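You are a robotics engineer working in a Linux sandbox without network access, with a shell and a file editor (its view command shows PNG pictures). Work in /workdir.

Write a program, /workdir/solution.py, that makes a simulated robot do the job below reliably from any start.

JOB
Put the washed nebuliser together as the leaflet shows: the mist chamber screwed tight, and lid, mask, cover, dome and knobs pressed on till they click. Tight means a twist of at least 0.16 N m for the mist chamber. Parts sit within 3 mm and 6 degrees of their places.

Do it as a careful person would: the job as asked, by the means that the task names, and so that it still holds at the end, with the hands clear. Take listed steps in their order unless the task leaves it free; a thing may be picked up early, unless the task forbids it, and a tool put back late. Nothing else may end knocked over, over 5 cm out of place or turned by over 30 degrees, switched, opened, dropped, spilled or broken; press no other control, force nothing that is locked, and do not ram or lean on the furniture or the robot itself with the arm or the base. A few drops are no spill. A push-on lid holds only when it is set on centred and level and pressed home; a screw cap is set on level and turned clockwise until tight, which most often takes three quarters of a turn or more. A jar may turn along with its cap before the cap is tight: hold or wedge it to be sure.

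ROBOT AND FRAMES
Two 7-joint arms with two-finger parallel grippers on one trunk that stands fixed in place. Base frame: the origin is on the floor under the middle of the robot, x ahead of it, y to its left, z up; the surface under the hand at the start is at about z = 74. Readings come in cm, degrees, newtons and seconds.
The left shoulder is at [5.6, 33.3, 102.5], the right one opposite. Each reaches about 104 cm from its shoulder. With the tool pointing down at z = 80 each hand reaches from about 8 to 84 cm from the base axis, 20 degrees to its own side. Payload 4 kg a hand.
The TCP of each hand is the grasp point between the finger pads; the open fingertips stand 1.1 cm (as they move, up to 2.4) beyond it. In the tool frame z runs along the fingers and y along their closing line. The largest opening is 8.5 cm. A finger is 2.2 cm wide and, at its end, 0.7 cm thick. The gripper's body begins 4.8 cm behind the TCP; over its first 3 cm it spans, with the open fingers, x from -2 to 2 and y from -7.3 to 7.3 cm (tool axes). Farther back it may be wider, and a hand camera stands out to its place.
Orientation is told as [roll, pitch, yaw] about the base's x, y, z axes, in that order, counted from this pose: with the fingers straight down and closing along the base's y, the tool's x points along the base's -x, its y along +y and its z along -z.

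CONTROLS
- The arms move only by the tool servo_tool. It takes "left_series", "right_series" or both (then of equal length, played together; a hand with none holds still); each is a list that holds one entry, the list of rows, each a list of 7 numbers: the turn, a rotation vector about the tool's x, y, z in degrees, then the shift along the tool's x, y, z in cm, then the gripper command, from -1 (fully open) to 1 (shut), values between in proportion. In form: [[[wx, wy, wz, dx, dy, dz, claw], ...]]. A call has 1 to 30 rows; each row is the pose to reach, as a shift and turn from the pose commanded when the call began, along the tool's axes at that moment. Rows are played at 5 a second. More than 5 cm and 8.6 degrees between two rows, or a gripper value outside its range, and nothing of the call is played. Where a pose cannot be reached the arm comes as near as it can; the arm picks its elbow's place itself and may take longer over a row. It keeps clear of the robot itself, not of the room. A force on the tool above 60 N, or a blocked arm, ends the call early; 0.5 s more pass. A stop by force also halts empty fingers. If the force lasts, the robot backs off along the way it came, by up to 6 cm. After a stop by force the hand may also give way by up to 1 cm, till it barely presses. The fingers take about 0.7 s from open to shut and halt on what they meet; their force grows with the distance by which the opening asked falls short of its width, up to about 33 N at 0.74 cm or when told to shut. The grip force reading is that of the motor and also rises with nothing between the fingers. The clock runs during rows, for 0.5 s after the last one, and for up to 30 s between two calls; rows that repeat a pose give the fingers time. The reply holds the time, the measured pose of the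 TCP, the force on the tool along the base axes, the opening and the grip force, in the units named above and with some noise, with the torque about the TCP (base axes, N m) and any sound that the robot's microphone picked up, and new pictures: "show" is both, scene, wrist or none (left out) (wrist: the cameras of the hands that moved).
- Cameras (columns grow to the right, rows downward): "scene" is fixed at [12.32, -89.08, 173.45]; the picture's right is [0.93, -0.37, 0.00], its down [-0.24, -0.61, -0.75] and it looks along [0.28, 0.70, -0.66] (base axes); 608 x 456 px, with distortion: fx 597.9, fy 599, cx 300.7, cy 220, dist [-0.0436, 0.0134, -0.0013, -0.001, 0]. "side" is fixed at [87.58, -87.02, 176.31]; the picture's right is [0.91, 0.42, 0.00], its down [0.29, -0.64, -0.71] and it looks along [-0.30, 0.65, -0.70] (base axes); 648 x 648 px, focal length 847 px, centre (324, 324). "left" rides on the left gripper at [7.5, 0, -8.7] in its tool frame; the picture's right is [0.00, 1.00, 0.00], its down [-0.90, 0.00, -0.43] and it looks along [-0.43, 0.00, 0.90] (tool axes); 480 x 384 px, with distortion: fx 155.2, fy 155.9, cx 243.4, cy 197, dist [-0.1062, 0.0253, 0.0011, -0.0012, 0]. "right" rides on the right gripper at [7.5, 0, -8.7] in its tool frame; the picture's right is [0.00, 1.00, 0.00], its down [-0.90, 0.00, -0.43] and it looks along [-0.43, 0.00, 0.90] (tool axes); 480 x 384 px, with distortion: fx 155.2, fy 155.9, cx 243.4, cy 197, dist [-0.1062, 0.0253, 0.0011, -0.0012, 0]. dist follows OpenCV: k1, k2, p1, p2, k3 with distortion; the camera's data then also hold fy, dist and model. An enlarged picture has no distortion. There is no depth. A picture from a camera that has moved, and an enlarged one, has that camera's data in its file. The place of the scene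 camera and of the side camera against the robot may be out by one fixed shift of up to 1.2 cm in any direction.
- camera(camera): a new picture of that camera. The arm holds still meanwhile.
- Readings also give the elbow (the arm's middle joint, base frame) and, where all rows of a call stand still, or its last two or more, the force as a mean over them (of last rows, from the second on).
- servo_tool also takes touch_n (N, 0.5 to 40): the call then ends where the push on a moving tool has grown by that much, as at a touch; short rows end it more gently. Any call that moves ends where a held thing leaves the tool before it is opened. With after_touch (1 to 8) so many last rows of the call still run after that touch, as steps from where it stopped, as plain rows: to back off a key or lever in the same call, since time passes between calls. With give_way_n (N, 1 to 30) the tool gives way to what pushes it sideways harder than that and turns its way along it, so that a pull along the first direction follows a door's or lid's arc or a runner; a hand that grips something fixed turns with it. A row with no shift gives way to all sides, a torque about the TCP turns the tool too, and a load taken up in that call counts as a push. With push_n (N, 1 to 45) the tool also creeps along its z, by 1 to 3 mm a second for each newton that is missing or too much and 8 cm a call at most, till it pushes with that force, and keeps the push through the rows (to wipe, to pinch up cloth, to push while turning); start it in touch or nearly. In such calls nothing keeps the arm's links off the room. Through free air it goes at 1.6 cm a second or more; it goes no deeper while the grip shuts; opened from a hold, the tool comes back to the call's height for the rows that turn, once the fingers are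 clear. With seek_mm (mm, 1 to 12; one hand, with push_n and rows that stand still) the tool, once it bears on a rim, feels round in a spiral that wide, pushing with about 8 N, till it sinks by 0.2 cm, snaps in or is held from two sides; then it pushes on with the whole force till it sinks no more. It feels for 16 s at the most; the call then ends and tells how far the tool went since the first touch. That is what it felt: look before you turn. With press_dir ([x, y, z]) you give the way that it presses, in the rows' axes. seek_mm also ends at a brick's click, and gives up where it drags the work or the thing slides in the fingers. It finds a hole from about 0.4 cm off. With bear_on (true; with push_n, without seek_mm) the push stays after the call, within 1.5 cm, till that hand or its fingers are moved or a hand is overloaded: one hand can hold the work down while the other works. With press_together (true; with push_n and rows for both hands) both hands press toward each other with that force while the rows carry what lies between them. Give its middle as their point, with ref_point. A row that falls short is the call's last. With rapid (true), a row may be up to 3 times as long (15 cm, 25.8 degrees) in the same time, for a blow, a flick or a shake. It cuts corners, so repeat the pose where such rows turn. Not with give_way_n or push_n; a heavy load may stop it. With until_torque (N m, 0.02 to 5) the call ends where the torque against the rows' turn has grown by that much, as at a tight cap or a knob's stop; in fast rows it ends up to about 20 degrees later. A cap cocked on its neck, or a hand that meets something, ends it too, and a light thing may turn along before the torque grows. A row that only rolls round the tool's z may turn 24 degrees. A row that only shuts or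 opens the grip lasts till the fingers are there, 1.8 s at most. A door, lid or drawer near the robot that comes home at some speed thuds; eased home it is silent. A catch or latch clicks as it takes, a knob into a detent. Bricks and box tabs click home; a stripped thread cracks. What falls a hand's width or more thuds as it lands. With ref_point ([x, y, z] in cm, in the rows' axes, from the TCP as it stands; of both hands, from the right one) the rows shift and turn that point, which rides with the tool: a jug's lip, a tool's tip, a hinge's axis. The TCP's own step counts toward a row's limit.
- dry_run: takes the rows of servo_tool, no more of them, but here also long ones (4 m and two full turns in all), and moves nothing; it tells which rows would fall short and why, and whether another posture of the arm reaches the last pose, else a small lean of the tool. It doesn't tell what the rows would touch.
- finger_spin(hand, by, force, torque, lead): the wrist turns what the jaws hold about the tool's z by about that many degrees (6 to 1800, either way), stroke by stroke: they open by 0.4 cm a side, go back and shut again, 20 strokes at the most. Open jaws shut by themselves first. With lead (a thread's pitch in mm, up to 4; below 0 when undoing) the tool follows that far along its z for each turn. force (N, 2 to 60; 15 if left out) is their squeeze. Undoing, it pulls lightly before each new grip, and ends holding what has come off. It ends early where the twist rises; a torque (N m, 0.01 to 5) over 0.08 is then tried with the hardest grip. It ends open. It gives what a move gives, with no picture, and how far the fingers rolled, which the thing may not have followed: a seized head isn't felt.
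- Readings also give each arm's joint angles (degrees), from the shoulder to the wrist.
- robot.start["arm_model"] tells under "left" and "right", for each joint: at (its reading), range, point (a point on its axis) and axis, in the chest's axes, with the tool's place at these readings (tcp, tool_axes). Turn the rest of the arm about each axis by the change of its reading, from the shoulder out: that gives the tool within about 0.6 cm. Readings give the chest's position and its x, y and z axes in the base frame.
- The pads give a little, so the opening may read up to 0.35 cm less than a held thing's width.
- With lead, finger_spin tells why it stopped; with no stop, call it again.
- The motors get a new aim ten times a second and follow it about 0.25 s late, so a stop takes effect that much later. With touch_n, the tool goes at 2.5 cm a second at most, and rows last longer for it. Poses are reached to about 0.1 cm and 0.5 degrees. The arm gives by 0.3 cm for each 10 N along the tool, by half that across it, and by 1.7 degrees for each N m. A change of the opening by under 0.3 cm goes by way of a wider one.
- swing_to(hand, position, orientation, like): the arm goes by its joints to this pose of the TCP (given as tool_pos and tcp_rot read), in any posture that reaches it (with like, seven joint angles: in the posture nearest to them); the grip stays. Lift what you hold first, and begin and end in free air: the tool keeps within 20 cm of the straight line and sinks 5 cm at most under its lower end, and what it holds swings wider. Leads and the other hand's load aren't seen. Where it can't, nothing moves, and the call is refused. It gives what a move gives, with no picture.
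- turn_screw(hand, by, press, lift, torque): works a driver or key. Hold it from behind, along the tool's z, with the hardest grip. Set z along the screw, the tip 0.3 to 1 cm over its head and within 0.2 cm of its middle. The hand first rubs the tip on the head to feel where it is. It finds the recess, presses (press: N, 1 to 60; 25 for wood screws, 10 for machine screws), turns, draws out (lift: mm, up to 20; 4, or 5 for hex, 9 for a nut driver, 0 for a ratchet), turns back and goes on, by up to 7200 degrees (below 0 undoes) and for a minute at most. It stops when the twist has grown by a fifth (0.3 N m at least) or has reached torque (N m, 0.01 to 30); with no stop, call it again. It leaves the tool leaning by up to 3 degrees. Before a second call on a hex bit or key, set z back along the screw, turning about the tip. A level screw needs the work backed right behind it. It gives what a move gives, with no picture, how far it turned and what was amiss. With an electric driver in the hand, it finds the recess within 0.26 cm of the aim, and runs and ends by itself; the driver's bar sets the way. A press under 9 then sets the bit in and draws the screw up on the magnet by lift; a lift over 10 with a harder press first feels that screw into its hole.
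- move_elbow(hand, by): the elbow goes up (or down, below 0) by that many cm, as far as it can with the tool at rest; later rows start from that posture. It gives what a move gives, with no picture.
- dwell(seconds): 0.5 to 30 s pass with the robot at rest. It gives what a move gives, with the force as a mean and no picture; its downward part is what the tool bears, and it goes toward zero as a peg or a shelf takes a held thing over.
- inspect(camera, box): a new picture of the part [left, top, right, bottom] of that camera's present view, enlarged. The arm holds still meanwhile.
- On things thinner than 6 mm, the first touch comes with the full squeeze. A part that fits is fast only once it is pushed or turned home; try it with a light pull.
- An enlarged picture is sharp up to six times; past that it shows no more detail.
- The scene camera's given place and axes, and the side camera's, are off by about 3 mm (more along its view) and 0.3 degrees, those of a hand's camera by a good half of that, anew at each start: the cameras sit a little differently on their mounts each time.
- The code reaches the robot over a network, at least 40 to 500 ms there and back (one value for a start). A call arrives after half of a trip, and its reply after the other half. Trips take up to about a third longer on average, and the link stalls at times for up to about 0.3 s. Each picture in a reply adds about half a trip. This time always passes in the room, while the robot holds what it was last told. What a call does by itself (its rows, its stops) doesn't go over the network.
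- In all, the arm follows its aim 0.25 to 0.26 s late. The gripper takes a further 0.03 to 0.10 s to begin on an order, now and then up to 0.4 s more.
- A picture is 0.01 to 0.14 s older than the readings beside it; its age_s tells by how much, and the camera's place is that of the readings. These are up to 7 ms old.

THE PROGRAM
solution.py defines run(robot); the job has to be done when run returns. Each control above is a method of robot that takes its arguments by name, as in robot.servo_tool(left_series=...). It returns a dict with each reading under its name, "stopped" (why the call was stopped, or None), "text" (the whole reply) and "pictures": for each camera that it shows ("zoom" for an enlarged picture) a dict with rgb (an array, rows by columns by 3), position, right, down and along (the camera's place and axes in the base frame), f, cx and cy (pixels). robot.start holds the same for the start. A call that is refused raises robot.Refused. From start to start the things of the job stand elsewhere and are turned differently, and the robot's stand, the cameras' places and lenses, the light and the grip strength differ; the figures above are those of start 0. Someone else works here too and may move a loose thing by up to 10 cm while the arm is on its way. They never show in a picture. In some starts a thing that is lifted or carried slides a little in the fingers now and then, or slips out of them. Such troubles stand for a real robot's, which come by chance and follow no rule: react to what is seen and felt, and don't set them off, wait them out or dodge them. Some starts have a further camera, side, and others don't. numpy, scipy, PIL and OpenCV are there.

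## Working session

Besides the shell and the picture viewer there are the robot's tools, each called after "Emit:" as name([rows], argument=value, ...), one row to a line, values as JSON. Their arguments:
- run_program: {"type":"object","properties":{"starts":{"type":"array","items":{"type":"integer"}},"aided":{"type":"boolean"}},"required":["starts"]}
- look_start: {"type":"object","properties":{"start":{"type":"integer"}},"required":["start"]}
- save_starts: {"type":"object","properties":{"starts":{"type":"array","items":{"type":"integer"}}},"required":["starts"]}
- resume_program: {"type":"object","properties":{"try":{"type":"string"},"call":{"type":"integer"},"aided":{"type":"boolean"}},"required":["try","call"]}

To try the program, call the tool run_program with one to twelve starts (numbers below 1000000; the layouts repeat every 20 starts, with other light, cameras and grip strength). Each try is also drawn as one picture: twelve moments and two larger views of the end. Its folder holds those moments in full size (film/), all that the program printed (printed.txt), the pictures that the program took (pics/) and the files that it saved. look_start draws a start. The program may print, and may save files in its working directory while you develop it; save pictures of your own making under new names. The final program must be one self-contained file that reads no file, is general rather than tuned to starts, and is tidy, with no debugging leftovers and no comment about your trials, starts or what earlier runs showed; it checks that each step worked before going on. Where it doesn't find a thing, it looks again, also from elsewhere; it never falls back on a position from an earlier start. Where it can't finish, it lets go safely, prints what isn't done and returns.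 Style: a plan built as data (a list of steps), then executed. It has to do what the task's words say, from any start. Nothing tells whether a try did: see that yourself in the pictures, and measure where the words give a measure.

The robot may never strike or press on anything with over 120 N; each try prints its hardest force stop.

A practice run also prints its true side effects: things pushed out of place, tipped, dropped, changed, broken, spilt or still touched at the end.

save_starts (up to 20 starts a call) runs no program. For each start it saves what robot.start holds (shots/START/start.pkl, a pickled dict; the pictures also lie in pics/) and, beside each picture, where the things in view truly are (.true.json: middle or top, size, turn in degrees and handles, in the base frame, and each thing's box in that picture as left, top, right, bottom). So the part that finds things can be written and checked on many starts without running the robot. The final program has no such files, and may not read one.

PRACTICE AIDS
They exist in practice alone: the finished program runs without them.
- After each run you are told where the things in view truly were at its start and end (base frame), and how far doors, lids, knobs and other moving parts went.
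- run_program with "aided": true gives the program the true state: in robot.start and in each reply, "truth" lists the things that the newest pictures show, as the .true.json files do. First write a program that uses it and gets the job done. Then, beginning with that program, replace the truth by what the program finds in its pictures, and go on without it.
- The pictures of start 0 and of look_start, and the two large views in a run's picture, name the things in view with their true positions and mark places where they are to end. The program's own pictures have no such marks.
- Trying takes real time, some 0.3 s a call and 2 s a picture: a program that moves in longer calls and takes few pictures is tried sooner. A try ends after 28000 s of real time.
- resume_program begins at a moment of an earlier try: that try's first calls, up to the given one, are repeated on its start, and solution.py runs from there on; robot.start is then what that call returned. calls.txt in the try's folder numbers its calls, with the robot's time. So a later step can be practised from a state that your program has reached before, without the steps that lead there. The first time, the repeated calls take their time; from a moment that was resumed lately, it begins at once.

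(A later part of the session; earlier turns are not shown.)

```bash
cd /workdir; cat src/g_job.py
```

```text
# ---------------------------------------------------------------- the job

# Points from which the hand cameras take in the table.
STATIONS = [(36, -48), (60, -48), (60, -24), (36, -24), (36, 0), (60, 0), (36, 44), (60, 44), (60, 22), (36, 22)]
MORE_STATIONS = [(72, 12), (72, -12), (72, 34), (72, -36), (24, 30), (24, -30), (24, 8), (48, 10), (48, -12),
                 (48, 33), (48, -36), (48, -62), (48, 58)]
LIKELY, SURE = 0.2, 0.3  # least scores of a sighting: in the survey, and in a single picture
ATTEMPTS, SEARCHES = 12, 3  # for each step
TIGHT_TORQUE = 0.26  # N m, well over the 0.16 that is asked


class Job:
    def __init__(self, robot):
        readings = dict(robot.start)
        self.hands = [Hand(robot, side, readings) for side in ('right', 'left')]
        self.active = self.hands[0]
        self.bench = Bench(self.hands)
        self.trail = {}  # for each kind of part, the places along which it last went
        self.doubt = dict.fromkeys((step.part for step in PLAN), 0)  # from 2 on, it may have fallen over
        self.strikes = 0  # from 2 on, the held part is set down and taken anew
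        self.vain_searches = 0

    # ---- getting about

    def travel(self, hand, target):
        """Sends the other hand to rest, then goes up as far as needed, over to the target, and down to it."""
        if self.active is not hand:
            self.travel(self.active, self.active.rest)
            self.active = hand
        if hand.wound_up() and target is not hand.rest:
            self.travel(hand, hand.rest)
            hand.swing(hand.rest)
        start, way = hand.pose, []
        if apart(start.p, target.p) > 1.5 or hand.miss(Pose(start.p, target.R)) > 1.0:
            for z in np.arange(TABLE + 14, TABLE + 36, 2.0):
                way = [start.at_height(max(z, start.p[2])), target.at_height(max(z, target.p[2]))]
                poses = hand.path(*way)[len(hand.path(way[0])) - 1:]
                if self.bench.clearance(np.vstack([pose.out(hand.skin()) for pose in poses])) > 2.0:
                    break
        if way and hand.go(*way) or hand.miss(target) > 0.6 and hand.blocked(target, 2.0, 6):
            raise Setback('the hand met something on its way')
        if hand.miss(target) > 1.5 and target is not hand.rest:
            raise Setback('the hand fell short')

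    def hover(self, hand, point, height, yaws=(90, 135, -90)):
        """Brings the hand's camera over a point, or as near as the area that is known to be free allows."""
        point = np.array([point[0], point[1], 0.0])
        while self.bench.area is not None and outside(self.bench.area, point) > 0 and apart(point, hand.shoulder) > 30:
            point -= normed((point - hand.shoulder) * [1, 1, 0])
        poses = [hand.over(point, yaw * hand.sign, height) for yaw in yaws]
        pose = next((pose for pose in poses if hand.reaches(pose)), poses[0])
        while self.bench.clearance(pose.out(hand.skin())) < 3:
            pose = hand.over(point, heading(-pose.R[:, 0]), pose.p[2] + 1)
        self.travel(hand, pose)

    def nearest_hand(self, point):
        """The hand to look at a point with; one that holds a part goes on with it."""
        if self.active.held:
            return self.active
        return min(self.hands, key=lambda hand: apart(hand.shoulder, point) - 5 * (hand is self.active))

    # ---- finding things

    def view_from_above(self, point):
        hand = self.nearest_hand(point)
        self.hover(hand, point, TABLE + 27)
        return hand.look(hand.pose.out(hand.lens.eye + [[-14, -25, 35], [20, 0, 35], [-14, 25, 35]]))

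    def survey(self):
        """Finds the unit and the parts, and measures how the cameras sit on the hands."""
        for hand in self.hands:
            hand.grip(8.5)
            hand.swing(hand.rest)
        views = [(self.view_from_above(point), self.active) for point in STATIONS]
        self.bench.unit = sight_unit([view for view, _ in views])
        for hand in reversed(self.hands):
            self.calibrate(hand)
        for view, hand in views:
            view.remount(hand.mount)
        self.bench.take_stock([view for view, _ in views], self.doubt, LIKELY)
        note('survey', None, [], *[f'{b.kind.name.split()[1]} {b.score:.2f}' for b in self.bench.loose])
        self.bench.mark_out()

    def calibrate(self, hand):
        """Measures how the hand's camera sits on its mount, from the unit as seen from several sides."""
        unit = self.bench.unit
        for _ in range(2):
            views = []
            for yaw, height in ((50, 19), (110, 22), (170, 16), (230, 19), (80, 16)):
                self.hover(hand, unit.pose.p, TABLE + height, [hand.sign * hand.bearing(unit.pose.p) + yaw])
                views.append(hand.look(unit.skin()))
                mount = mount_error(views, unit) if len(views) >= 3 else None
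                if mount is not None:
                    hand.mount = mount
                    note('mount', None, [], len(views), mount)
                    return
            self.find_unit()
        raise Setback('the unit cannot be made out')

    def find_unit(self):
        """Finds the unit anew, with all that sits on it."""
        unit = self.bench.unit
        for offset in ((0, 0, 0), (0, 10, 0), (0, -10, 0), (-10, 0, 0), (10, 0, 0)):
            view = self.view_from_above(unit.pose.p + offset)
            carried = [Body(body.kind, unit.pose.inverse() @ body.pose) for body in self.bench.mounted.values()]
            seen = sight_unit([view], carried, [unit.pose])
            note('unit', view, [seen], round(seen.score, 2), seen.pose.p - unit.pose.p)
            if seen.score > 0.5:
                self.bench.move_unit(seen.pose)
                return view
        raise Setback('the unit is not to be seen')

    def take_stock(self, view):
        self.bench.strike_off(view, self.active.obstructions())
        self.bench.take_stock([view], [kind for kind, doubt in self.doubt.items() if doubt < 2], SURE)

    def examine(self, kind, near):
        """A part near a point, however it lies, from close looks from three sides; None if it is not there."""
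        hand, views = self.nearest_hand(near), []
        for angle in (90, 180, 270):
            self.hover(hand, near + 8.5 * turn('z', hand.bearing(near) + angle)[:, 0], near[2] + 15)
            views.append(hand.look(near + (kind.size + 3) * AROUND))
        known = self.bench.bodies()
        body = locate(views, kind, near, known)
        if body is None:
            for view in views: note('examine', view, [], kind.name, 'NONE', near)
            return None
        colour = np.mean([colouring(view, body, known) for view in views])
        for view in views: note('examine', view, [body], kind.name, round(body.score, 2), round(colour, 2), near, body.middle, round(body.pose.tilt()), others=known)
        if body.score < 0.57 or colour < 0.3:
            return None
        if body.upright():
            x, y, z = body.middle - UP * kind.height / 2
            body.pose = placed(x, y, z if z > TABLE + 0.5 else TABLE, heading(body.pose.R[:, 0]))
        return body

    def search(self, kind):
        """Looks for a part along the way it went, then from station to station; closely if it may have fallen."""
        bench, ruled_out = self.bench, []
        trail = self.trail.get(kind, [bench.unit.pose.p])
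        for point in trail + sorted(STATIONS + MORE_STATIONS, key=lambda point: apart(point, trail[0])):
            view = self.view_from_above(point)
            self.take_stock(view)
            pixels = view.spots(kind, view.unexplained(kind, bench.bodies()), 3) if self.doubt[kind] >= 2 else []
            spots = [bench.spot_at(view, pixel, kind) for pixel in pixels]
            note('search', view, bench.loose, kind.name, [b.middle for b in bench.parts(kind)], spots)
            for spot in spots:
                new = all(apart(spot, other) > 2 for other in ruled_out)
                if new and bench.missing(kind) and outside(bench.area, spot) < 8:
                    ruled_out.append(spot)
                    body = self.examine(kind, spot)
                    if body:
                        bench.admit(body)
            if not bench.missing(kind):
                return
        if not bench.parts(kind):
            self.doubt[kind] += 2
            self.vain_searches += 1
            raise Setback('it is nowhere to be seen')

    def lose(self, body, why):
        """Gives up what was known of a part's place."""
        self.bench.loose.remove(body)
        self.trail[body.kind] = [body.middle]
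        self.doubt[body.kind] += 1
        raise Setback(why)

    # ---- taking and moving parts

    def take(self, grasp, body):
        hand, kind = grasp.hand, body.kind
        self.bench.tried.append(grasp.pose)
        standoff = body.skin()[:, 2].max() + 2.5 - grasp.pose.out(fingers(grasp.width).skin)[:, 2].min()
        hand.aim_fingers(grasp.opening)
        self.travel(hand, grasp.pose.shifted(standoff * UP))
        view, hidden = hand.look(body.surroundings(1.5)), hand.obstructions() + self.bench.bodies(body)
        seen = slide(view, Body(kind, body.pose), 1.2, hidden, view.likeness(kind))
        fit(view, seen, [0.4, 0.4, 0, 0, 0, 10 * (not kind.round)], hidden)
        note('pick', view, [seen], kind.name, hand.side, round(seen.score, 2), seen.pose.p - body.pose.p, round(grasp.merit, 1), round(grasp.opening - grasp.width, 1), others=hidden)
        if seen.score < 0.52:
            self.lose(body, 'it is not where it was seen')
        target, body.pose = seen.pose @ body.pose.inverse() @ grasp.pose, seen.pose
        hand.go(target.shifted((standoff - 1.5) * UP), step=1.5)
        if hand.blocked(target, 0.8, 4):
            self.lose(body, 'a finger came down on something')
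        hand.settle(target, 0.1)
        hand.grip(0)
        if not -0.6 < hand.width - grasp.width < 0.4:
            hand.grip(grasp.opening)
            self.lose(body, 'the fingers did not shut on it')
        self.bench.loose.remove(body)
        self.trail[kind] = [body.middle]
        hold = hand.pose.inverse() @ body.pose.shifted(-hand.pose.into(target.p)[1] * hand.pose.R[:, 1])
        if kind.round and body.upright():
            hold = Pose(hold.p, hand.pose.R.T @ turn('z', heading(hand.pose.R[:, 1]) - 90))
        hand.held, hand.held_width, self.strikes = Body(kind, hold), hand.width, 0
        view = hand.look(body.surroundings(0.8))
        seen = fit(view, hand.load(), [0.2, 0.2, 0, 0, 0, 2 * (not kind.round)], [hand.fingers()])
        note('grip', view, [seen], round(seen.score, 2), (seen.pose.p - hand.load().pose.p) @ hand.pose.R, others=[hand.fingers()])
        hand.held = Body(kind, hand.pose.inverse() @ seen.pose)

    def set_down(self, hand, step):
        way = self.bench.setting_down(hand, hand.held, hand.width, step)
        if way is None:
            raise Setback('there is no room to set it down')
        self.bench.tried.append(way.pose)
        self.travel(hand, way.pose.shifted(2.5 * UP))
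        if not hand.blocked(way.pose.shifted(0.3 * UP), 0.5, 4):
            hand.go(way.pose.shifted(-1.2 * UP), step=0.2, rest=0, touch_n=4)
        part, hand.held = hand.load(), None
        note('down', None, [], part.middle, round(part.pose.tilt()), round(part.foot(), 2), round(way.merit, 1))
        hand.grip(way.opening)
        hand.go(hand.pose.shifted(UP * (part.kind.size + 4)), step=1.5)
        self.trail[part.kind] = [part.middle]
        if self.doubt[part.kind] < 2 and part.upright():
            self.bench.loose.append(Body(part.kind, placed(*part.pose.p[:2], TABLE, heading(part.pose.R[:, 0]))))
        else:
            self.doubt[part.kind] += 2

    def fetch(self, step):
        """Gets the part into a hand that can put it in its place; first stands it up or moves it if need be."""
        bench, kind = self.bench, step.part
        for _ in range(5):
            if not bench.parts(kind) or self.doubt[kind] >= 2 and bench.missing(kind):
                self.search(kind)
            ways = []
            for hand in self.hands:
                for placing in bench.placings(hand, step)[:1]:
                    for body in filter(Body.upright, bench.parts(kind)):
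                        for grasp in bench.upright_grasps(hand, kind, body.pose, 11, [2.0, 1.1], body)[:1]:
                            merit = min(grasp.merit, placing.merit, 0.8) - apart(hand.shoulder, body.middle) / 50
                            ways.append((merit, grasp, body))
            if ways:
                _, grasp, body = max(ways, key=lambda way: way[0])
                self.take(grasp, body)
                return grasp.hand
            body = bench.parts(kind)[0]
            grasp = bench.moving_grasp(body, step)
            if grasp is None:
                self.lose(body, 'no hand can get at it')
            self.take(grasp, body)
            self.strikes = 2
            self.set_down(grasp.hand, step)
        raise Setback('it does not come to stand within reach')

    # ---- putting parts in their places

    def measure_hold(self, hand):
        """Sees how the part sits between the fingers, where it may have slid."""
        part, tool, hidden = hand.load(), hand.pose, [hand.fingers()]
        view = hand.look(part.surroundings(0.8))
        pads = Pose(tool.out([0, 0, tip_length(hand.width) - 0.7]), tool.R)
        level = [fit(view, Body(part.kind, part.pose.shifted(depth * tool.R[:, 2])),
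                     [aside, 0.05, down, 0, 0, 0.5], hidden, frame=pads)
                 for depth, aside, down in ((0, 0.3, 0.03), (0, 0.03, 0.3), (0.4, 0.03, 0.3), (0.8, 0.03, 0.3))]
        tipped = [slide(view, Body(part.kind, pads @ Pose(np.zeros(3), turn('y', pitch)) @ pads.inverse() @ part.pose),
                        1.4, hidden, view.likeness(part.kind), tool.R.T[::2]) for pitch in range(-32, 33, 8)]
        tipped = [fit(view, body, [0.4, 0.05, 0.4, 0, 5, 0.5], hidden, (0.3, 0.2, 0.12, 0.08), pads)
                  for body in ranked(tipped)[:3]]
        best = max(level + tipped, key=lambda body: body.score + 0.15 * (body in level) + 0.03 * (body in level[:2]))
        note('hold', view, [best], part.kind.name, *[(round(b.score, 2), (b.pose.p - part.pose.p) @ tool.R, round(b.pose.tilt(), 1)) for b in (best if best in level else ranked(level)[0], ranked(tipped)[0])], 'SLID' * (best in tipped), others=hidden)
        hand.held = Body(part.kind, tool.inverse() @ best.pose)
        if best.score < 0.5 or best.pose.tilt() > 8 or apart(best.pose.out(UP * part.kind.tips), tool.p) > 0.7:
            self.strikes += 2
            raise Setback('it has slid in the fingers')

    def measure_base(self, view, step, hidden):
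        """Sees exactly where the thing is that the step's part goes onto, and tells whether it is there at all."""
        bench, base = self.bench, self.bench.base_of(step)
        hidden = hidden + [body for body in bench.mounted.values() if body is not base]
        freedom = [0.3, 0.3, 0, 0, 0, 0.5 * (base is bench.unit)]
        tries = [Body(base.kind, base.pose), slide(view, Body(base.kind, base.pose), 0.8, hidden)]
        seen = ranked(fit(view, body, freedom, hidden) for body in tries)[0]
        note('base', view, [seen], round(seen.score, 2), seen.pose.p - base.pose.p, others=hidden)
        if seen.score < 0.45:
            return False
        if base is bench.unit:
            bench.move_unit(seen.pose)
        base.pose = seen.pose
        return True

    def seated_pose(self, hand, step):
        """The tool's pose, near the present one, with the held part on its seat."""
        part, seat = hand.load().pose, self.bench.seat_of(step)
        level = spin(np.degrees(np.cross(part.R[:, 2], UP))) if part.tilt() > 1.5 else np.eye(3)
        twist = 0 if step.part.round else wrap(2 * (heading(seat.R[:, 0]) - heading(part.R[:, 0]))) / 2
        return Pose(seat.p, turn('z', twist) @ level @ part.R) @ hand.held.pose.inverse()

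    def line_up(self, hand, step):
        """Carries the held part over its place; gives the tool's pose that seats it."""
        bench = self.bench
        placings = bench.placings(hand, step)
        if not placings:
            self.strikes += 2
            raise Setback('this hand does not reach its place')
        self.travel(hand, placings[0].pose.shifted(UP * (step.entry + 2.8)))
        self.measure_hold(hand)
        bench.tried.append(placings[0].pose)
        place = Body(step.part, bench.seat_of(step)).surroundings(1.5)
        view = hand.look(np.vstack([bench.base_of(step).skin(), place]))
        if not self.measure_base(view, step, hand.obstructions()):
            raise Setback('its place is not where it was')
        return self.seated_pose(hand, step)

    def let_in(self, hand, goal, step):
        """Lets the held part down into its place, feeling for the way in where it bears on a rim."""
        hand.go(goal.shifted(UP * (step.entry + 1.2)), step=1.0)
        above = goal.shifted(UP * (step.entry + 0.5))
        hand.go(above, step=0.5)
        hand.settle(above, 0.06)
        home = goal.p[2] + (0.75 if step.fixing == 'screw' else 0.35)
        hand.go(goal.shifted(-0.5 * UP), step=0.2, rest=0, touch_n=3)
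        note('touch', None, [], 3, hand.pose.p - goal.p)
        if hand.pose.p[2] > home:
            hand.go(goal.at_height(hand.pose.p[2] + 0.1), rest=2)
            hand.go(goal.shifted(-0.5 * UP), step=0.15, rest=0, touch_n=7)
            note('touch', None, [], 7, hand.pose.p - goal.p)
        for width in (2, 4):
            if hand.pose.p[2] > home:
                hand.push(9, seek_mm=width)
                note('seek', None, [], hand.pose.p - goal.p)
        if hand.pose.p[2] > home:
            self.strikes += 1
            raise Setback('it did not go in')

    def seat(self, hand):
        """Presses a part lightly home, and lets go."""
        hand.push(6)
        hand.push(2)
        note('press', None, [], 2, hand.pose.p - _T['goal'].p, hand.heard)
        hand.release()

    def click(self, hand):
        """Presses a part on till it clicks, and lets go."""
        held = hand.held
        for _ in range(3):
            for force in (12, 20, 30):
                hand.push(force)
                note('press', None, [], force, hand.pose.p - _T['goal'].p, hand.heard)
                if hand.clicked():
                    break
            else:
                break
            hand.push(2)
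            hand.release()
            if hand.clicked():
                return
            hand.grip(0)
            hand.held = held
        self.strikes += 1
        raise Setback('it did not click')

    def screw(self, hand):
        """Screws a part tight, and lets go. One that sticks before it is down is taken off again."""
        hand.push(6)
        hand.push(2)
        held, hand.held = hand.held, None
        rolled = 0
        for _ in range(3):
            reply = hand.call('finger_spin', hand=hand.side, by=720, force=20, torque=TIGHT_TORQUE, lead=3)
            note('spin', None, [], reply['fingers rolled'], reply['stopped'], hand.pose.p - _T['goal'].p)
            rolled += abs(reply['fingers rolled'])
            if 'torque' in str(reply['stopped']):
                if rolled > 270:
                    return hand.release()
                break
        hand.call('finger_spin', hand=hand.side, by=-720, force=30, lead=-3)
        hand.grip(0)
        hand.held = held
        self.strikes += 2
        raise Setback('it did not screw down tight')

    def confirm(self, step):
        """Sees whether the step's part sits in its place, and notes it there if so."""
        hand, bench, kind = self.active, self.bench, step.part
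        tries = [Body(kind, bench.seat_of(step)) for _ in range(2)]
        view, hidden = hand.look(tries[0].surroundings(1.0)), hand.obstructions() + bench.bodies()
        slide(view, tries[1], 0.5, hidden)
        seen = ranked(fit(view, body, [0.1, 0.1, 0.15, 1, 1, 0], hidden) for body in tries)[0]
        note('check', view, [seen], round(seen.score, 2), seen.pose.p - bench.seat_of(step).p, round(seen.pose.tilt(), 1), others=hidden)
        if seen.score < 0.45:
            self.find_unit()
            middle = Body(kind, bench.seat_of(step)).middle
            found = self.examine(kind, middle)
            if np.linalg.norm(found.middle - middle) > 0.8 if found else colouring(view, seen, hidden) < 0.2:
                self.doubt[kind] += 2
                self.trail[kind] = [middle]
                return False
        bench.mounted[step] = Body(kind, bench.seat_of(step))
        return True

    # ---- carrying out the plan

    def recover(self, step):
        """After a setback: lifts the hand, looks about, and sets down a part that has to be taken anew."""
        hand = self.active
        if hand.held and not hand.holding():
            kind, hand.held = hand.held.kind, None
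            first, last = self.trail[kind][0], hand.pose.p
            self.trail[kind] = [(first + last) / 2, last, first]
            self.doubt[kind] += 2
        hand.go(hand.pose.at_height(max(hand.pose.p[2], min(hand.pose.p[2] + 6, TABLE + 27))), step=1.5)
        if not hand.held:
            hand.grip(8.5)
        self.take_stock(self.find_unit())
        if hand.held and self.strikes >= 2:
            self.doubt[hand.held.kind] += 1
            self.set_down(hand, step)

    def complete(self, step):
        self.bench.tried, self.vain_searches = [], 0
        for attempt in range(ATTEMPTS):
            if self.vain_searches >= SEARCHES:
                break
            try:
                if attempt:
                    self.recover(step)
                hand = self.active if self.active.held else self.fetch(step)
                goal = self.line_up(hand, step)
                hand.heard = ''
                self.let_in(hand, goal, step)
                getattr(self, step.fixing)(hand)
                hand.go(hand.pose.shifted(UP * (step.part.height - step.part.tips + 4)), step=1.5)
                if self.confirm(step):
                    return True
                raise Setback('it does not sit in its place')
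            except Setback as setback:
                print(f'{step.part.name}: {setback}')
        return False

    def to_do(self):
        return [step for step in PLAN if step not in self.bench.mounted]

    def look_over(self):
        """Sees that the parts that show from outside still sit in their places, and strikes off those that do not."""
        sound = []
        self.find_unit()
        for step in reversed(PLAN):
            part = self.bench.mounted.get(step)
            if part and all(apart(part.middle, other.middle) > 1.5 for other in sound):
                del self.bench.mounted[step]
                if self.confirm(step):
                    sound.append(part)

    def finish(self):
        """Sets down what is still held, and takes the hands out of the way."""
        hand = self.active
        if hand.holding():
            hand.go(hand.pose.shifted(4 * UP), step=1.5)
            self.set_down(hand, self.to_do()[0])
        hand.held = None
        self.travel(hand, hand.rest)


def insist(action):
    """Tries an action up to three times, and tells whether it went through."""
    for _ in range(3):
        try:
            action()
            return True
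        except Setback as setback:
            print(f'{action.__name__}: {setback}')
    return False


def run(robot):
    job = Job(robot)
    if insist(job.survey):
        for _ in range(3):
            if job.to_do() and all(job.complete(step) for step in job.to_do()):
                insist(job.look_over)
            else:
                break
    insist(job.finish)
    undone = ', '.join(step.part.name for step in job.to_do())
    print(f'Not done: {undone}' if undone else 'The nebuliser is put together.')
```

```bash
cd /workdir; cat src/a_head.py src/c_things.py src/e_hand.py; cat src/z_dev.py; cat build.sh final.sh
```

```text
"""Puts the washed nebuliser together as its leaflet shows. Units: cm, degrees, newtons."""
import functools
import math
from dataclasses import dataclass

import cv2
import numpy as np
from scipy.optimize import least_squares
from scipy.spatial import ConvexHull
from scipy.spatial.transform import Rotation

TABLE = 74.0
NEAREST = 18.0
UP = np.array([0.0, 0.0, 1.0])
AROUND = np.vstack([np.eye(3), -np.eye(3)])
FINGERS_DOWN = np.diag([-1.0, 1.0, -1.0])


def turn(axis, degrees):
    return Rotation.from_euler(axis, degrees, degrees=True).as_matrix()


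def spin(vector):
    return Rotation.from_rotvec(vector, degrees=True).as_matrix()


def spin_of(R):
    return Rotation.from_matrix(R).as_rotvec(degrees=True)


def normed(v):
    return v / np.maximum(np.linalg.norm(v, axis=-1, keepdims=True), 1e-9)


def wrap(degrees):
    return (degrees + 180) % 360 - 180


def heading(v):
    return math.degrees(math.atan2(v[1], v[0]))


def apart(a, b):
    """Distance between two points as seen from above."""
    return math.hypot(a[0] - b[0], a[1] - b[1])


def outside(hull, points):
    """How far points lie outside a convex outline as seen from above."""
    return (points[..., :2] @ hull[:, :2].T + hull[:, 2]).max(-1)


def lattice(*axes):
    return np.stack(np.meshgrid(*axes, indexing='ij'), -1).reshape(-1, len(axes)).astype(float)


@dataclass(frozen=True, eq=False)
class Pose:
    p: np.ndarray
    R: np.ndarray

    def __matmul__(self, other):
        return Pose(self.p + self.R @ other.p, self.R @ other.R)

    def inverse(self):
        return Pose(-self.p @ self.R, self.R.T)

    def out(self, points):
        return np.asarray(points, float) @ self.R.T + self.p

    def into(self, points):
        return (np.asarray(points, float) - self.p) @ self.R

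    def shifted(self, by):
        return Pose(self.p + by, self.R)

    def at_height(self, z):
        return Pose(np.array([self.p[0], self.p[1], z]), self.R)

    def tilt(self):
        return math.degrees(math.acos(np.clip(self.R[2, 2], -1, 1)))


def placed(x, y, z, yaw=0.0):
    return Pose(np.array([x, y, z], float), turn('z', yaw))


# ---------------------------------------------------------------- the nebuliser

DECK = 7.0
TANK, FLOAT_WELL, FILTER_WELL = (-6.11, 0.79, DECK), (1.33, -0.39, DECK), (8.53, 3.63, DECK)
DUCT_WELLS = (-1.30, 5.02, DECK), (3.31, 5.03, DECK)
SHAFTS = (3.74, -4.60, DECK), (8.95, -3.98, DECK)
BLUE = [(-0.98, 0.52)]

UNIT = Kind('unit', [
    Turned([(3.1, 0), (3.1, 0.73), (2.56, 0.73), (2.56, 2.08), (2.1, 2.08), (2.1, 0), (0.9, 0), (0, 0)], TANK),
    well(0.96, 1.275, 1.27, FLOAT_WELL), well(1.66, 1.97, 1.28, FILTER_WELL),
    *(well(0.94, 1.255, 1.27, at) for at in DUCT_WELLS), *(rod(0.295, 1.15, at) for at in SHAFTS)],
    [(-0.03, 0.08)], round=False)
HOUSING = Kind('housing', [Block((-11.5, -7.25, 0), (11.5, 7.25, DECK), 0.5)], round=False)
RINGS = Kind('sockets', [well(1.9, 3.1, 1, TANK), rod(0.9, 1, TANK), *UNIT.pieces[1:]])

FILTER = Kind('air filter', [plug(1.6, 2.0, 0.11)],
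              [(0.02, 0.06)], (-2.2, -0.6), grip=(3.2, 1.35), waists=[(3.2, 1.0)], reversible=True)
FLOAT = Kind('water float', [plug(0.9, 2.36, 0.15)],
             [(1.4, -0.1), (0.8, -0.05)], grip=(1.8, 1.45), waists=[(1.8, 1.2)], reversible=True)
COVER = Kind('filter cover', [cap(2.02, 2.3, 2.2, 2.43)],
             [(-0.03, 0.08)], (-0.9, 0.6), grip=(4.6, 0.6), waists=[(4.6, 1.3)])
DOME = Kind('float dome', [cap(1.32, 1.6, 3.1, 3.3)],
            [(-0.12, 0.14)], (-0.9, 0.5), grip=(3.2, 1.2), waists=[(3.2, 1.8)])
KNOB = Kind('control knob', [cap(0.33, 1.33, 1.3, 1.73)],
            BLUE, grip=(2.7, 0.4), waists=[(2.7, 0.9)])
DUCT = Kind('air duct', [Block((-3.38, -1.05, 2.2), (3.38, 1.05, 4.0), 0.53),
                         rod(0.9, 2.4, (-2.3, 0, 0)), rod(0.9, 2.4, (2.3, 0, 0))],
            BLUE, grip=(2.2, 2.1), waists=[(6.8, 3.2)], round=False)
SEAL = Kind('tank seal', [Turned([(1.75, 0), (2.03, 0), (2.03, 0.8), (2.5, 0.8), (2.5, 1.27), (1.87, 1.27),
                                  (1.75, 1.15), (1.75, 0)])],
            [(0.63, -0.55)], grip=(5.0, 0.75), waists=[(5.0, 1.05), (4.1, 0.2)])
CUP = Kind('solution cup', [Turned([(0, 0), (1.27, 0), (1.27, 0.3), (1.6, 1.4), (1.6, 2.16), (2.33, 2.16), (2.33, 2.5),
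                                    (2.0, 2.5), (2.0, 3.67), (1.7, 3.67), (1.7, 2.5), (1.0, 0.3), (0, 0.3)])],
           [(0.15, -0.9)], grip=(4.0, 2.65), waists=[(4.7, 2.35), (3.2, 1.5)])
CHAMBER = Kind('mist chamber', [Turned([(2.62, 0), (2.95, 0), (2.91, 1.1), (2.91, 7.45), (2.74, 7.45), (2.62, 7.35),
                                        (2.62, 4.98), (2.13, 4.98), (2.13, 4.9), (2.62, 4.9), (2.62, 0)])],
               [(-0.11, 0.12), (-0.2, 0.2), (-0.4, 0.33), (-0.7, 0.46)], (-1.3, 0.3),
               grip=(5.8, 4.5), waists=[(5.8, 4.2)])
GUARD = Kind('splash guard', [Turned([(0, 0), (2.5, 0), (2.5, 0.3), (0.69, 0.3), (0.69, 3.08), (0, 3.08)])],
             [(-0.92, -0.41)], grip=(1.4, 1.9), waists=[(5.0, 0.15)])
LID = Kind('chamber lid', [Turned([(0.9, 0.8), (2.3, 0.8), (2.3, 0), (2.58, 0), (2.58, 0.8), (2.87, 0.8), (2.87, 1.31),
                                   (1.19, 1.31), (1.19, 3.39), (1.09, 3.48), (0.9, 3.48), (0.9, 0.8)])],
           BLUE, grip=(2.4, 1.65), waists=[(5.8, 1.1)])
MASK = Kind('face mask', [Turned([(1.22, 0), (1.51, 0), (1.51, 2.4), (2.9, 4.48), (2.9, 5.23), (2.7, 5.36),
                                  (2.42, 5.36), (2.42, 4.45), (1.22, 2.4), (1.22, 0)])],
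            [(-0.49, -0.02)], grip=(5.8, 3.8), waists=[(5.8, 5.0), (3.0, 1.0)])


@dataclass(frozen=True)
class Step:
    """A part goes straight down onto a thing, to a seat in that thing's frame; it begins to enter `entry` higher."""
    part: Kind
    onto: Kind
    seat: tuple
    entry: float
    fixing: str


# The leaflet's steps, in its order.
PLAN = [
    Step(FILTER, UNIT, FILTER_WELL, 1.3, 'seat'),
    Step(FLOAT, UNIT, FLOAT_WELL, 1.3, 'seat'),
    Step(COVER, UNIT, FILTER_WELL, 2.0, 'click'),
    Step(DOME, UNIT, FLOAT_WELL, 2.4, 'click'),
    Step(KNOB, UNIT, SHAFTS[0], 1.2, 'click'),
    Step(KNOB, UNIT, SHAFTS[1], 1.2, 'click'),
    Step(DUCT, UNIT, tuple(np.mean(DUCT_WELLS, 0)), 1.3, 'seat'),
    Step(SEAL, UNIT, (*TANK[:2], DECK + 1.4), 0.8, 'seat'),
    Step(CUP, SEAL, (0, 0, -0.9), 2.2, 'seat'),
    Step(CHAMBER, UNIT, (*TANK[:2], DECK + 0.9), 3.4, 'screw'),
    Step(GUARD, CHAMBER, (0, 0, 5.2), 2.3, 'seat'),
    Step(LID, CHAMBER, (0, 0, 6.7), 1.6, 'click'),
    Step(MASK, LID, (0, 0, 1.2), 2.2, 'click'),
]


# ---------------------------------------------------------------- the hands

class Setback(Exception):
    """Something did not go as meant, and the step has to be tried anew."""


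def tool_axes(yaw, lean=0.0, roll=0.0):
    """Fingers down and the camera on the side that `yaw` points away from; `lean` tips the fingers toward `yaw`."""
    return turn('z', yaw) @ turn('x', roll) @ turn('y', -lean) @ FINGERS_DOWN


def tip_length(width):
    """How far the fingertips stand beyond the TCP at an opening."""
    return 1.1 + 5.7 * (math.sqrt(1 - (0.643 - (8.5 - width) / 11.4) ** 2) - 0.766)


@functools.lru_cache(maxsize=None)
def fingers(width):
    tip, half = tip_length(width), width / 2
    return Kind('fingers', [block for s in (-1, 1) for block in (
        Block((-1.1, s * half, tip - 3.8), (1.1, s * (half + 0.7), tip)),
        Block((-1.1, s * (half + 0.7), tip - 3.8), (1.1, s * (half + 1.4), tip - 0.7)),
        Block((-1.5, s * (half + 0.5), -4.8), (1.5, s * (half + 2.9), tip - 3.4)))])


BULK = Kind('gripper body, camera and wrist', [
    Block((-2, -7.3, -7.8), (2, 7.3, -4.8)), Block((-7, -2.5, -17), (-4, 2.5, -9)),
    Block((5, -2.5, -13), (10, 2.5, -6.7)), Block((4, -4.5, -23), (9, 4.5, -16)),
    *(rod(4.5, 4, (0, 0, -11.8 - 4 * i)) for i in range(7))])


class Hand:
    def __init__(self, robot, side, readings):
        self.robot, self.side, self.readings = robot, side, readings
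        self.sign = 1 if side == 'left' else -1
        model = robot.start['arm_model'][side]
        joints = np.array(model['point'])
        self.shoulder = np.array(robot.start['chest position']) + [*joints[0][:2], joints[1][2]]
        self.upper, self.fore = np.linalg.norm(joints[3] - joints[1]), np.linalg.norm(joints[5] - joints[3])
        self.length = np.linalg.norm(joints[5] - model['tcp'])
        self.rest = Pose(np.array([38.0, 50 * self.sign, TABLE + 30]), tool_axes(90 * self.sign))
        self.lens = View(robot.start['pictures'][side])
        self.lens.given = self.pose.inverse() @ self.lens.given
        self.mount = np.zeros(6)
        self.lens.remount(self.mount)
        self.claw = -1.0
        self.held, self.held_width = None, 0.0
        self.heard = ''

    def read(self, name):
        return self.readings[f'{self.side}_{name}']

    @property
    def pose(self):
        return Pose(np.array(self.read('tool_pos'), float), turn('xyz', self.read('tcp_rot')) @ FINGERS_DOWN)

    @property
    def width(self):
        return round(max(float(self.read('grip_width')), 0.0), 1)

    def call(self, control, **arguments):
        try:
            reply = getattr(self.robot, control)(**arguments)
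        except self.robot.Refused as refusal:
            raise Setback(f'a call was refused ({refusal})')
        self.readings.update(reply)
        self.heard += str(reply.get('heard', ''))
        return reply

    def holding(self):
        return self.held is not None and self.width > self.held_width - 0.8

    def load(self):
        """The held part where it now is."""
        return Body(self.held.kind, self.pose @ self.held.pose)

    def skin(self):
        """Points all over the hand and what it holds, in the tool's frame."""
        return np.vstack([BULK.skin, fingers(self.width).skin] + ([self.held.skin()] if self.held else []))

    def wound_up(self):
        angles = self.read('joint angles')
        return abs(angles[0]) > 135 or abs(angles[2]) > 120

    def posture(self, pose):
        """The span from shoulder to wrist, and the wrist's bend and roll, with the elbow up."""
        arm = pose.p - self.length * pose.R[:, 2] - self.shoulder
        span, along = np.linalg.norm(arm), normed(arm)
        a = (span ** 2 + self.upper ** 2 - self.fore ** 2) / (2 * span)
        elbow = a * along + math.sqrt(max(self.upper ** 2 - a * a, 0)) * normed(UP - along[2] * along)
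        fore = normed(arm - elbow) @ pose.R
        return span, math.degrees(math.acos(np.clip(fore[2], -1, 1))), -self.sign * heading(fore)

    def reaches(self, pose):
        span, bend, roll = self.posture(pose)
        from_other_arm = apart(pose.p - self.length * pose.R[:, 2], self.shoulder * [1, -1, 1])
        return 25.5 < span < 71.5 and 12 < bend < 110 and abs(roll) < 160 and from_other_arm > 28

    def bearing(self, point):
        return heading(point - self.shoulder)

    def play(self, rows, **options):
        series = [[[float(v) for v in row] for row in rows]]
        return self.call('servo_tool', **{self.side + '_series': series}, **options)

    def path(self, *targets, step=4.5):
        """Poses through the targets, turning the way round that keeps the wrist off its stop."""
        poses, roll = [self.pose], self.read('joint angles')[6]
        for target in targets:
            first = poses[-1]
            rel = first.R.T @ target.R
            twist = heading((rel[0, 0] + rel[1, 1], rel[1, 0] - rel[0, 1]))
            tilt, ways = spin_of(rel @ turn('z', -twist)), []
            for angle in (twist, twist - math.copysign(360, twist)):
                n = 1 + int(max(np.linalg.norm(target.p - first.p) / step, math.hypot(angle, *tilt) / 8.0))
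                leg = [Pose(first.p + s * (target.p - first.p), first.R @ spin(s * tilt) @ turn('z', s * angle))
                       for s in np.arange(1, n + 1) / n]
                ways.append((np.unwrap([roll] + [self.posture(pose)[2] for pose in leg], period=360)[-1], leg))
                if abs(ways[0][0]) < 190:
                    break
            roll, leg = min(ways, key=lambda way: abs(way[0]))
            poses += leg
        return poses[1:]

    def go(self, *targets, step=4.5, rest=1, **options):
        """Moves through the targets, and tells whether something stopped the move."""
        poses, origin = self.path(*targets, step=step) + [targets[-1]] * rest, self.pose
        while poses:
            batch, poses = poses[:30], poses[30:]
            steps = [origin.inverse() @ pose for pose in batch]
            count = next((i for i, s in enumerate(steps) if np.linalg.norm(spin_of(s.R)) > 170), len(steps))
            batch, poses = batch[:count], batch[count:] + poses
            reply = self.play([[*spin_of(s.R), *s.p, self.claw] for s in steps[:count]], **options)
            if self.held and not self.holding():
                raise Setback('it left the fingers')
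            if reply['stopped']:
                return True
            origin = batch[-1]
        return False

    def blocked(self, target, step, touch):
        """Feels its way to a pose, and tells whether it is stopped short of it twice."""
        return all(self.go(target, step=step, touch_n=touch) and self.miss(target) > 0.3 for _ in range(2))

    def miss(self, target):
        """How far the tool is from a pose, with a degree counted as a millimetre."""
        error = self.pose.inverse() @ target
        return max(np.linalg.norm(error.p), 0.1 * np.linalg.norm(spin_of(error.R)))

    def settle(self, target, within):
        for share in (1.0, 0.7, 0.7, 0.5):
            if self.miss(target) < within:
                break
            self.go(target.shifted((1 - share) * (self.pose.p - target.p)), step=1.5, rest=2)

    def aim_fingers(self, width):
        self.claw = float(np.clip(1 - 2 * width / 8.5, -1, 1))

    def grip(self, width):
        self.aim_fingers(width)
        self.play([[0, 0, 0, 0, 0, 0, self.claw]] * 2)

    def release(self):
        self.held = None
        self.grip(max(self.width, self.held_width + 0.9))

    def push(self, force, **options):
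        """Presses along the fingers with a force."""
        self.play([[0, 0, 0, 0, 0, 0, self.claw]] * 6, push_n=force, **options)

    def clicked(self):
        """Whether a catch was heard to take, and not to let go after that."""
        return self.heard.rfind('snap') > self.heard.rfind('pop')

    def swing(self, target):
        """Goes to a pose in free air by the joints, into the plain elbow-up posture."""
        like = [-self.sign * self.bearing(target.p), 20, 0, 85, 0, 75, self.posture(target)[2]]
        orientation = Rotation.from_matrix(target.R @ FINGERS_DOWN).as_euler('xyz', degrees=True)
        return self.call('swing_to', hand=self.side, position=[float(v) for v in target.p],
                         orientation=[float(v) for v in orientation], like=[float(v) for v in like])

    def look(self, points, margin=5):
        """An enlarged picture of the hand's camera that takes in these points."""
        pixels, size = self.lens.project(self.pose.into(points)), self.lens.size
        low, high = np.clip(pixels.min(0) - margin, 0, size), np.clip(pixels.max(0) + margin, 0, size)
        half = size / 2 * np.clip(((high - low) / size).max(), 1 / 6, 1)
        middle = np.clip((low + high) / 2, half, size - half)
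        box = [int(round(v)) for v in (*(middle - half), *(middle + half))]
        return View(self.robot.inspect(camera=self.side, box=box)['pictures']['zoom'], self.mount)

    def fingers(self):
        return Body(fingers(self.width), self.pose)

    def obstructions(self):
        """What rides in front of the hand's camera."""
        return [self.fingers()] + ([self.load()] if self.held else [])

    def over(self, point, yaw, height):
        """The pose with the camera above a point, drawn in toward the shoulder as far as the reach needs."""
        pose = Pose(np.array([point[0], point[1], height]), tool_axes(yaw))
        pose = pose.shifted(-(pose.R @ self.lens.eye) * [1, 1, 0])
        outward = normed((pose.p - self.shoulder) * [1, 1, 0])
        while self.posture(pose)[0] > 71:
            pose = pose.shifted(-outward)
        while self.posture(pose)[0] < 33:
            pose = pose.shifted(outward)
        return pose



# DEV ONLY
import pickle, time, re, traceback
from PIL import Image
np.set_printoptions(precision=2, suppress=True, legacy='1.25')
_N = [0]; _LOG = []; _T = {}
def _w(*words):
    with open('log.txt', 'a') as f: f.write(' '.join(str(w) for w in words) + '\n')
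_print = print
def print(*words):
    _w('!!', *words); _print(f'[{_N[0]}]', *words)
def note(tag, view, bodies, *words, others=()):
    if view is None: return _w('#   ', tag, *words)
    im = view.picture['rgb'].astype(np.float32); im = (np.clip(im / np.percentile(im, 99.5), 0, 1) ** .75 * 255).astype(np.uint8)
    for b, col in zip(bodies, [(255, 0, 0), (255, 255, 0), (0, 255, 0)] * 9):
        P, _ = b.edges(view.eye, 0.1, [o for o in others if o is not b])
        for u in view.project(P[view.shows(P)]): im[int(u[1]), int(u[0])] = col
    _N[0] += 1
    Image.fromarray(im).save(f'n{_N[0]:03d}_{tag}.jpg', quality=90)
    ser = lambda b: (b.kind.name, b.pose.p, b.pose.R, b.kind.pieces[3].at[1] * 2 - .7 if b.kind.name == 'fingers' else b.score)
    _LOG.append((tag, view.picture, view.camera.p, view.camera.R, [ser(b) for b in bodies], [ser(b) for b in others], _T.get('truth')))
    _w(f'#[{_N[0]}]', tag, *words)
_call = Hand.call
def _logged(self, control, **a):
    r = _call(self, control, **a)
    odd = [l.replace("the force on the tool changed by as much as was asked; the commanded pose now lies on the row's line, as far along as the tool got", 'TOUCH') for l in r['text'].split('\n') if not re.match(r'(left_|right_|time_s|chest|left joints|right joints)', l)]
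    opts = {k: v for k, v in a.items() if 'series' not in k}
    n = len(a.get(self.side + '_series', [[]])[0])
    _w(f"{r['time_s']} {self.side[0]} {control[:5]} n={n} {opts or ''} -> {self.read('tool_pos')} {self.read('tcp_rot')} F{self.read('wrist_force')} w{self.read('grip_width')} J{[round(a) for a in self.read('joint angles')]}", *odd)
    return r
Hand.call = _logged
_run = run
def run(robot):
    _insp = robot.inspect
    def insp(**a):
        r = _insp(**a); _T['truth'] = r.get('truth'); return r
    try: robot.inspect = insp
    except Exception: pass
    try: _run(robot)
    except Exception: _w('!!', traceback.format_exc()); raise
    finally: pickle.dump(_LOG, open('notes.pkl', 'wb'))

_let_in = Job.let_in
def _noted_let_in(self, hand, goal, step):
    _T['goal'] = goal; return _let_in(self, hand, goal, step)
Job.let_in = _noted_let_in
cd /workdir; cat src/[a-y]_*.py src/z_dev.py > solution.py; python -m pyflakes solution.py 2>/dev/null; python -c "import solution"
cd /workdir; cat src/[a-y]_*.py | grep -v -E '^\s*(for view in views: )?note\(' > solution.py; python -c "import solution"
```

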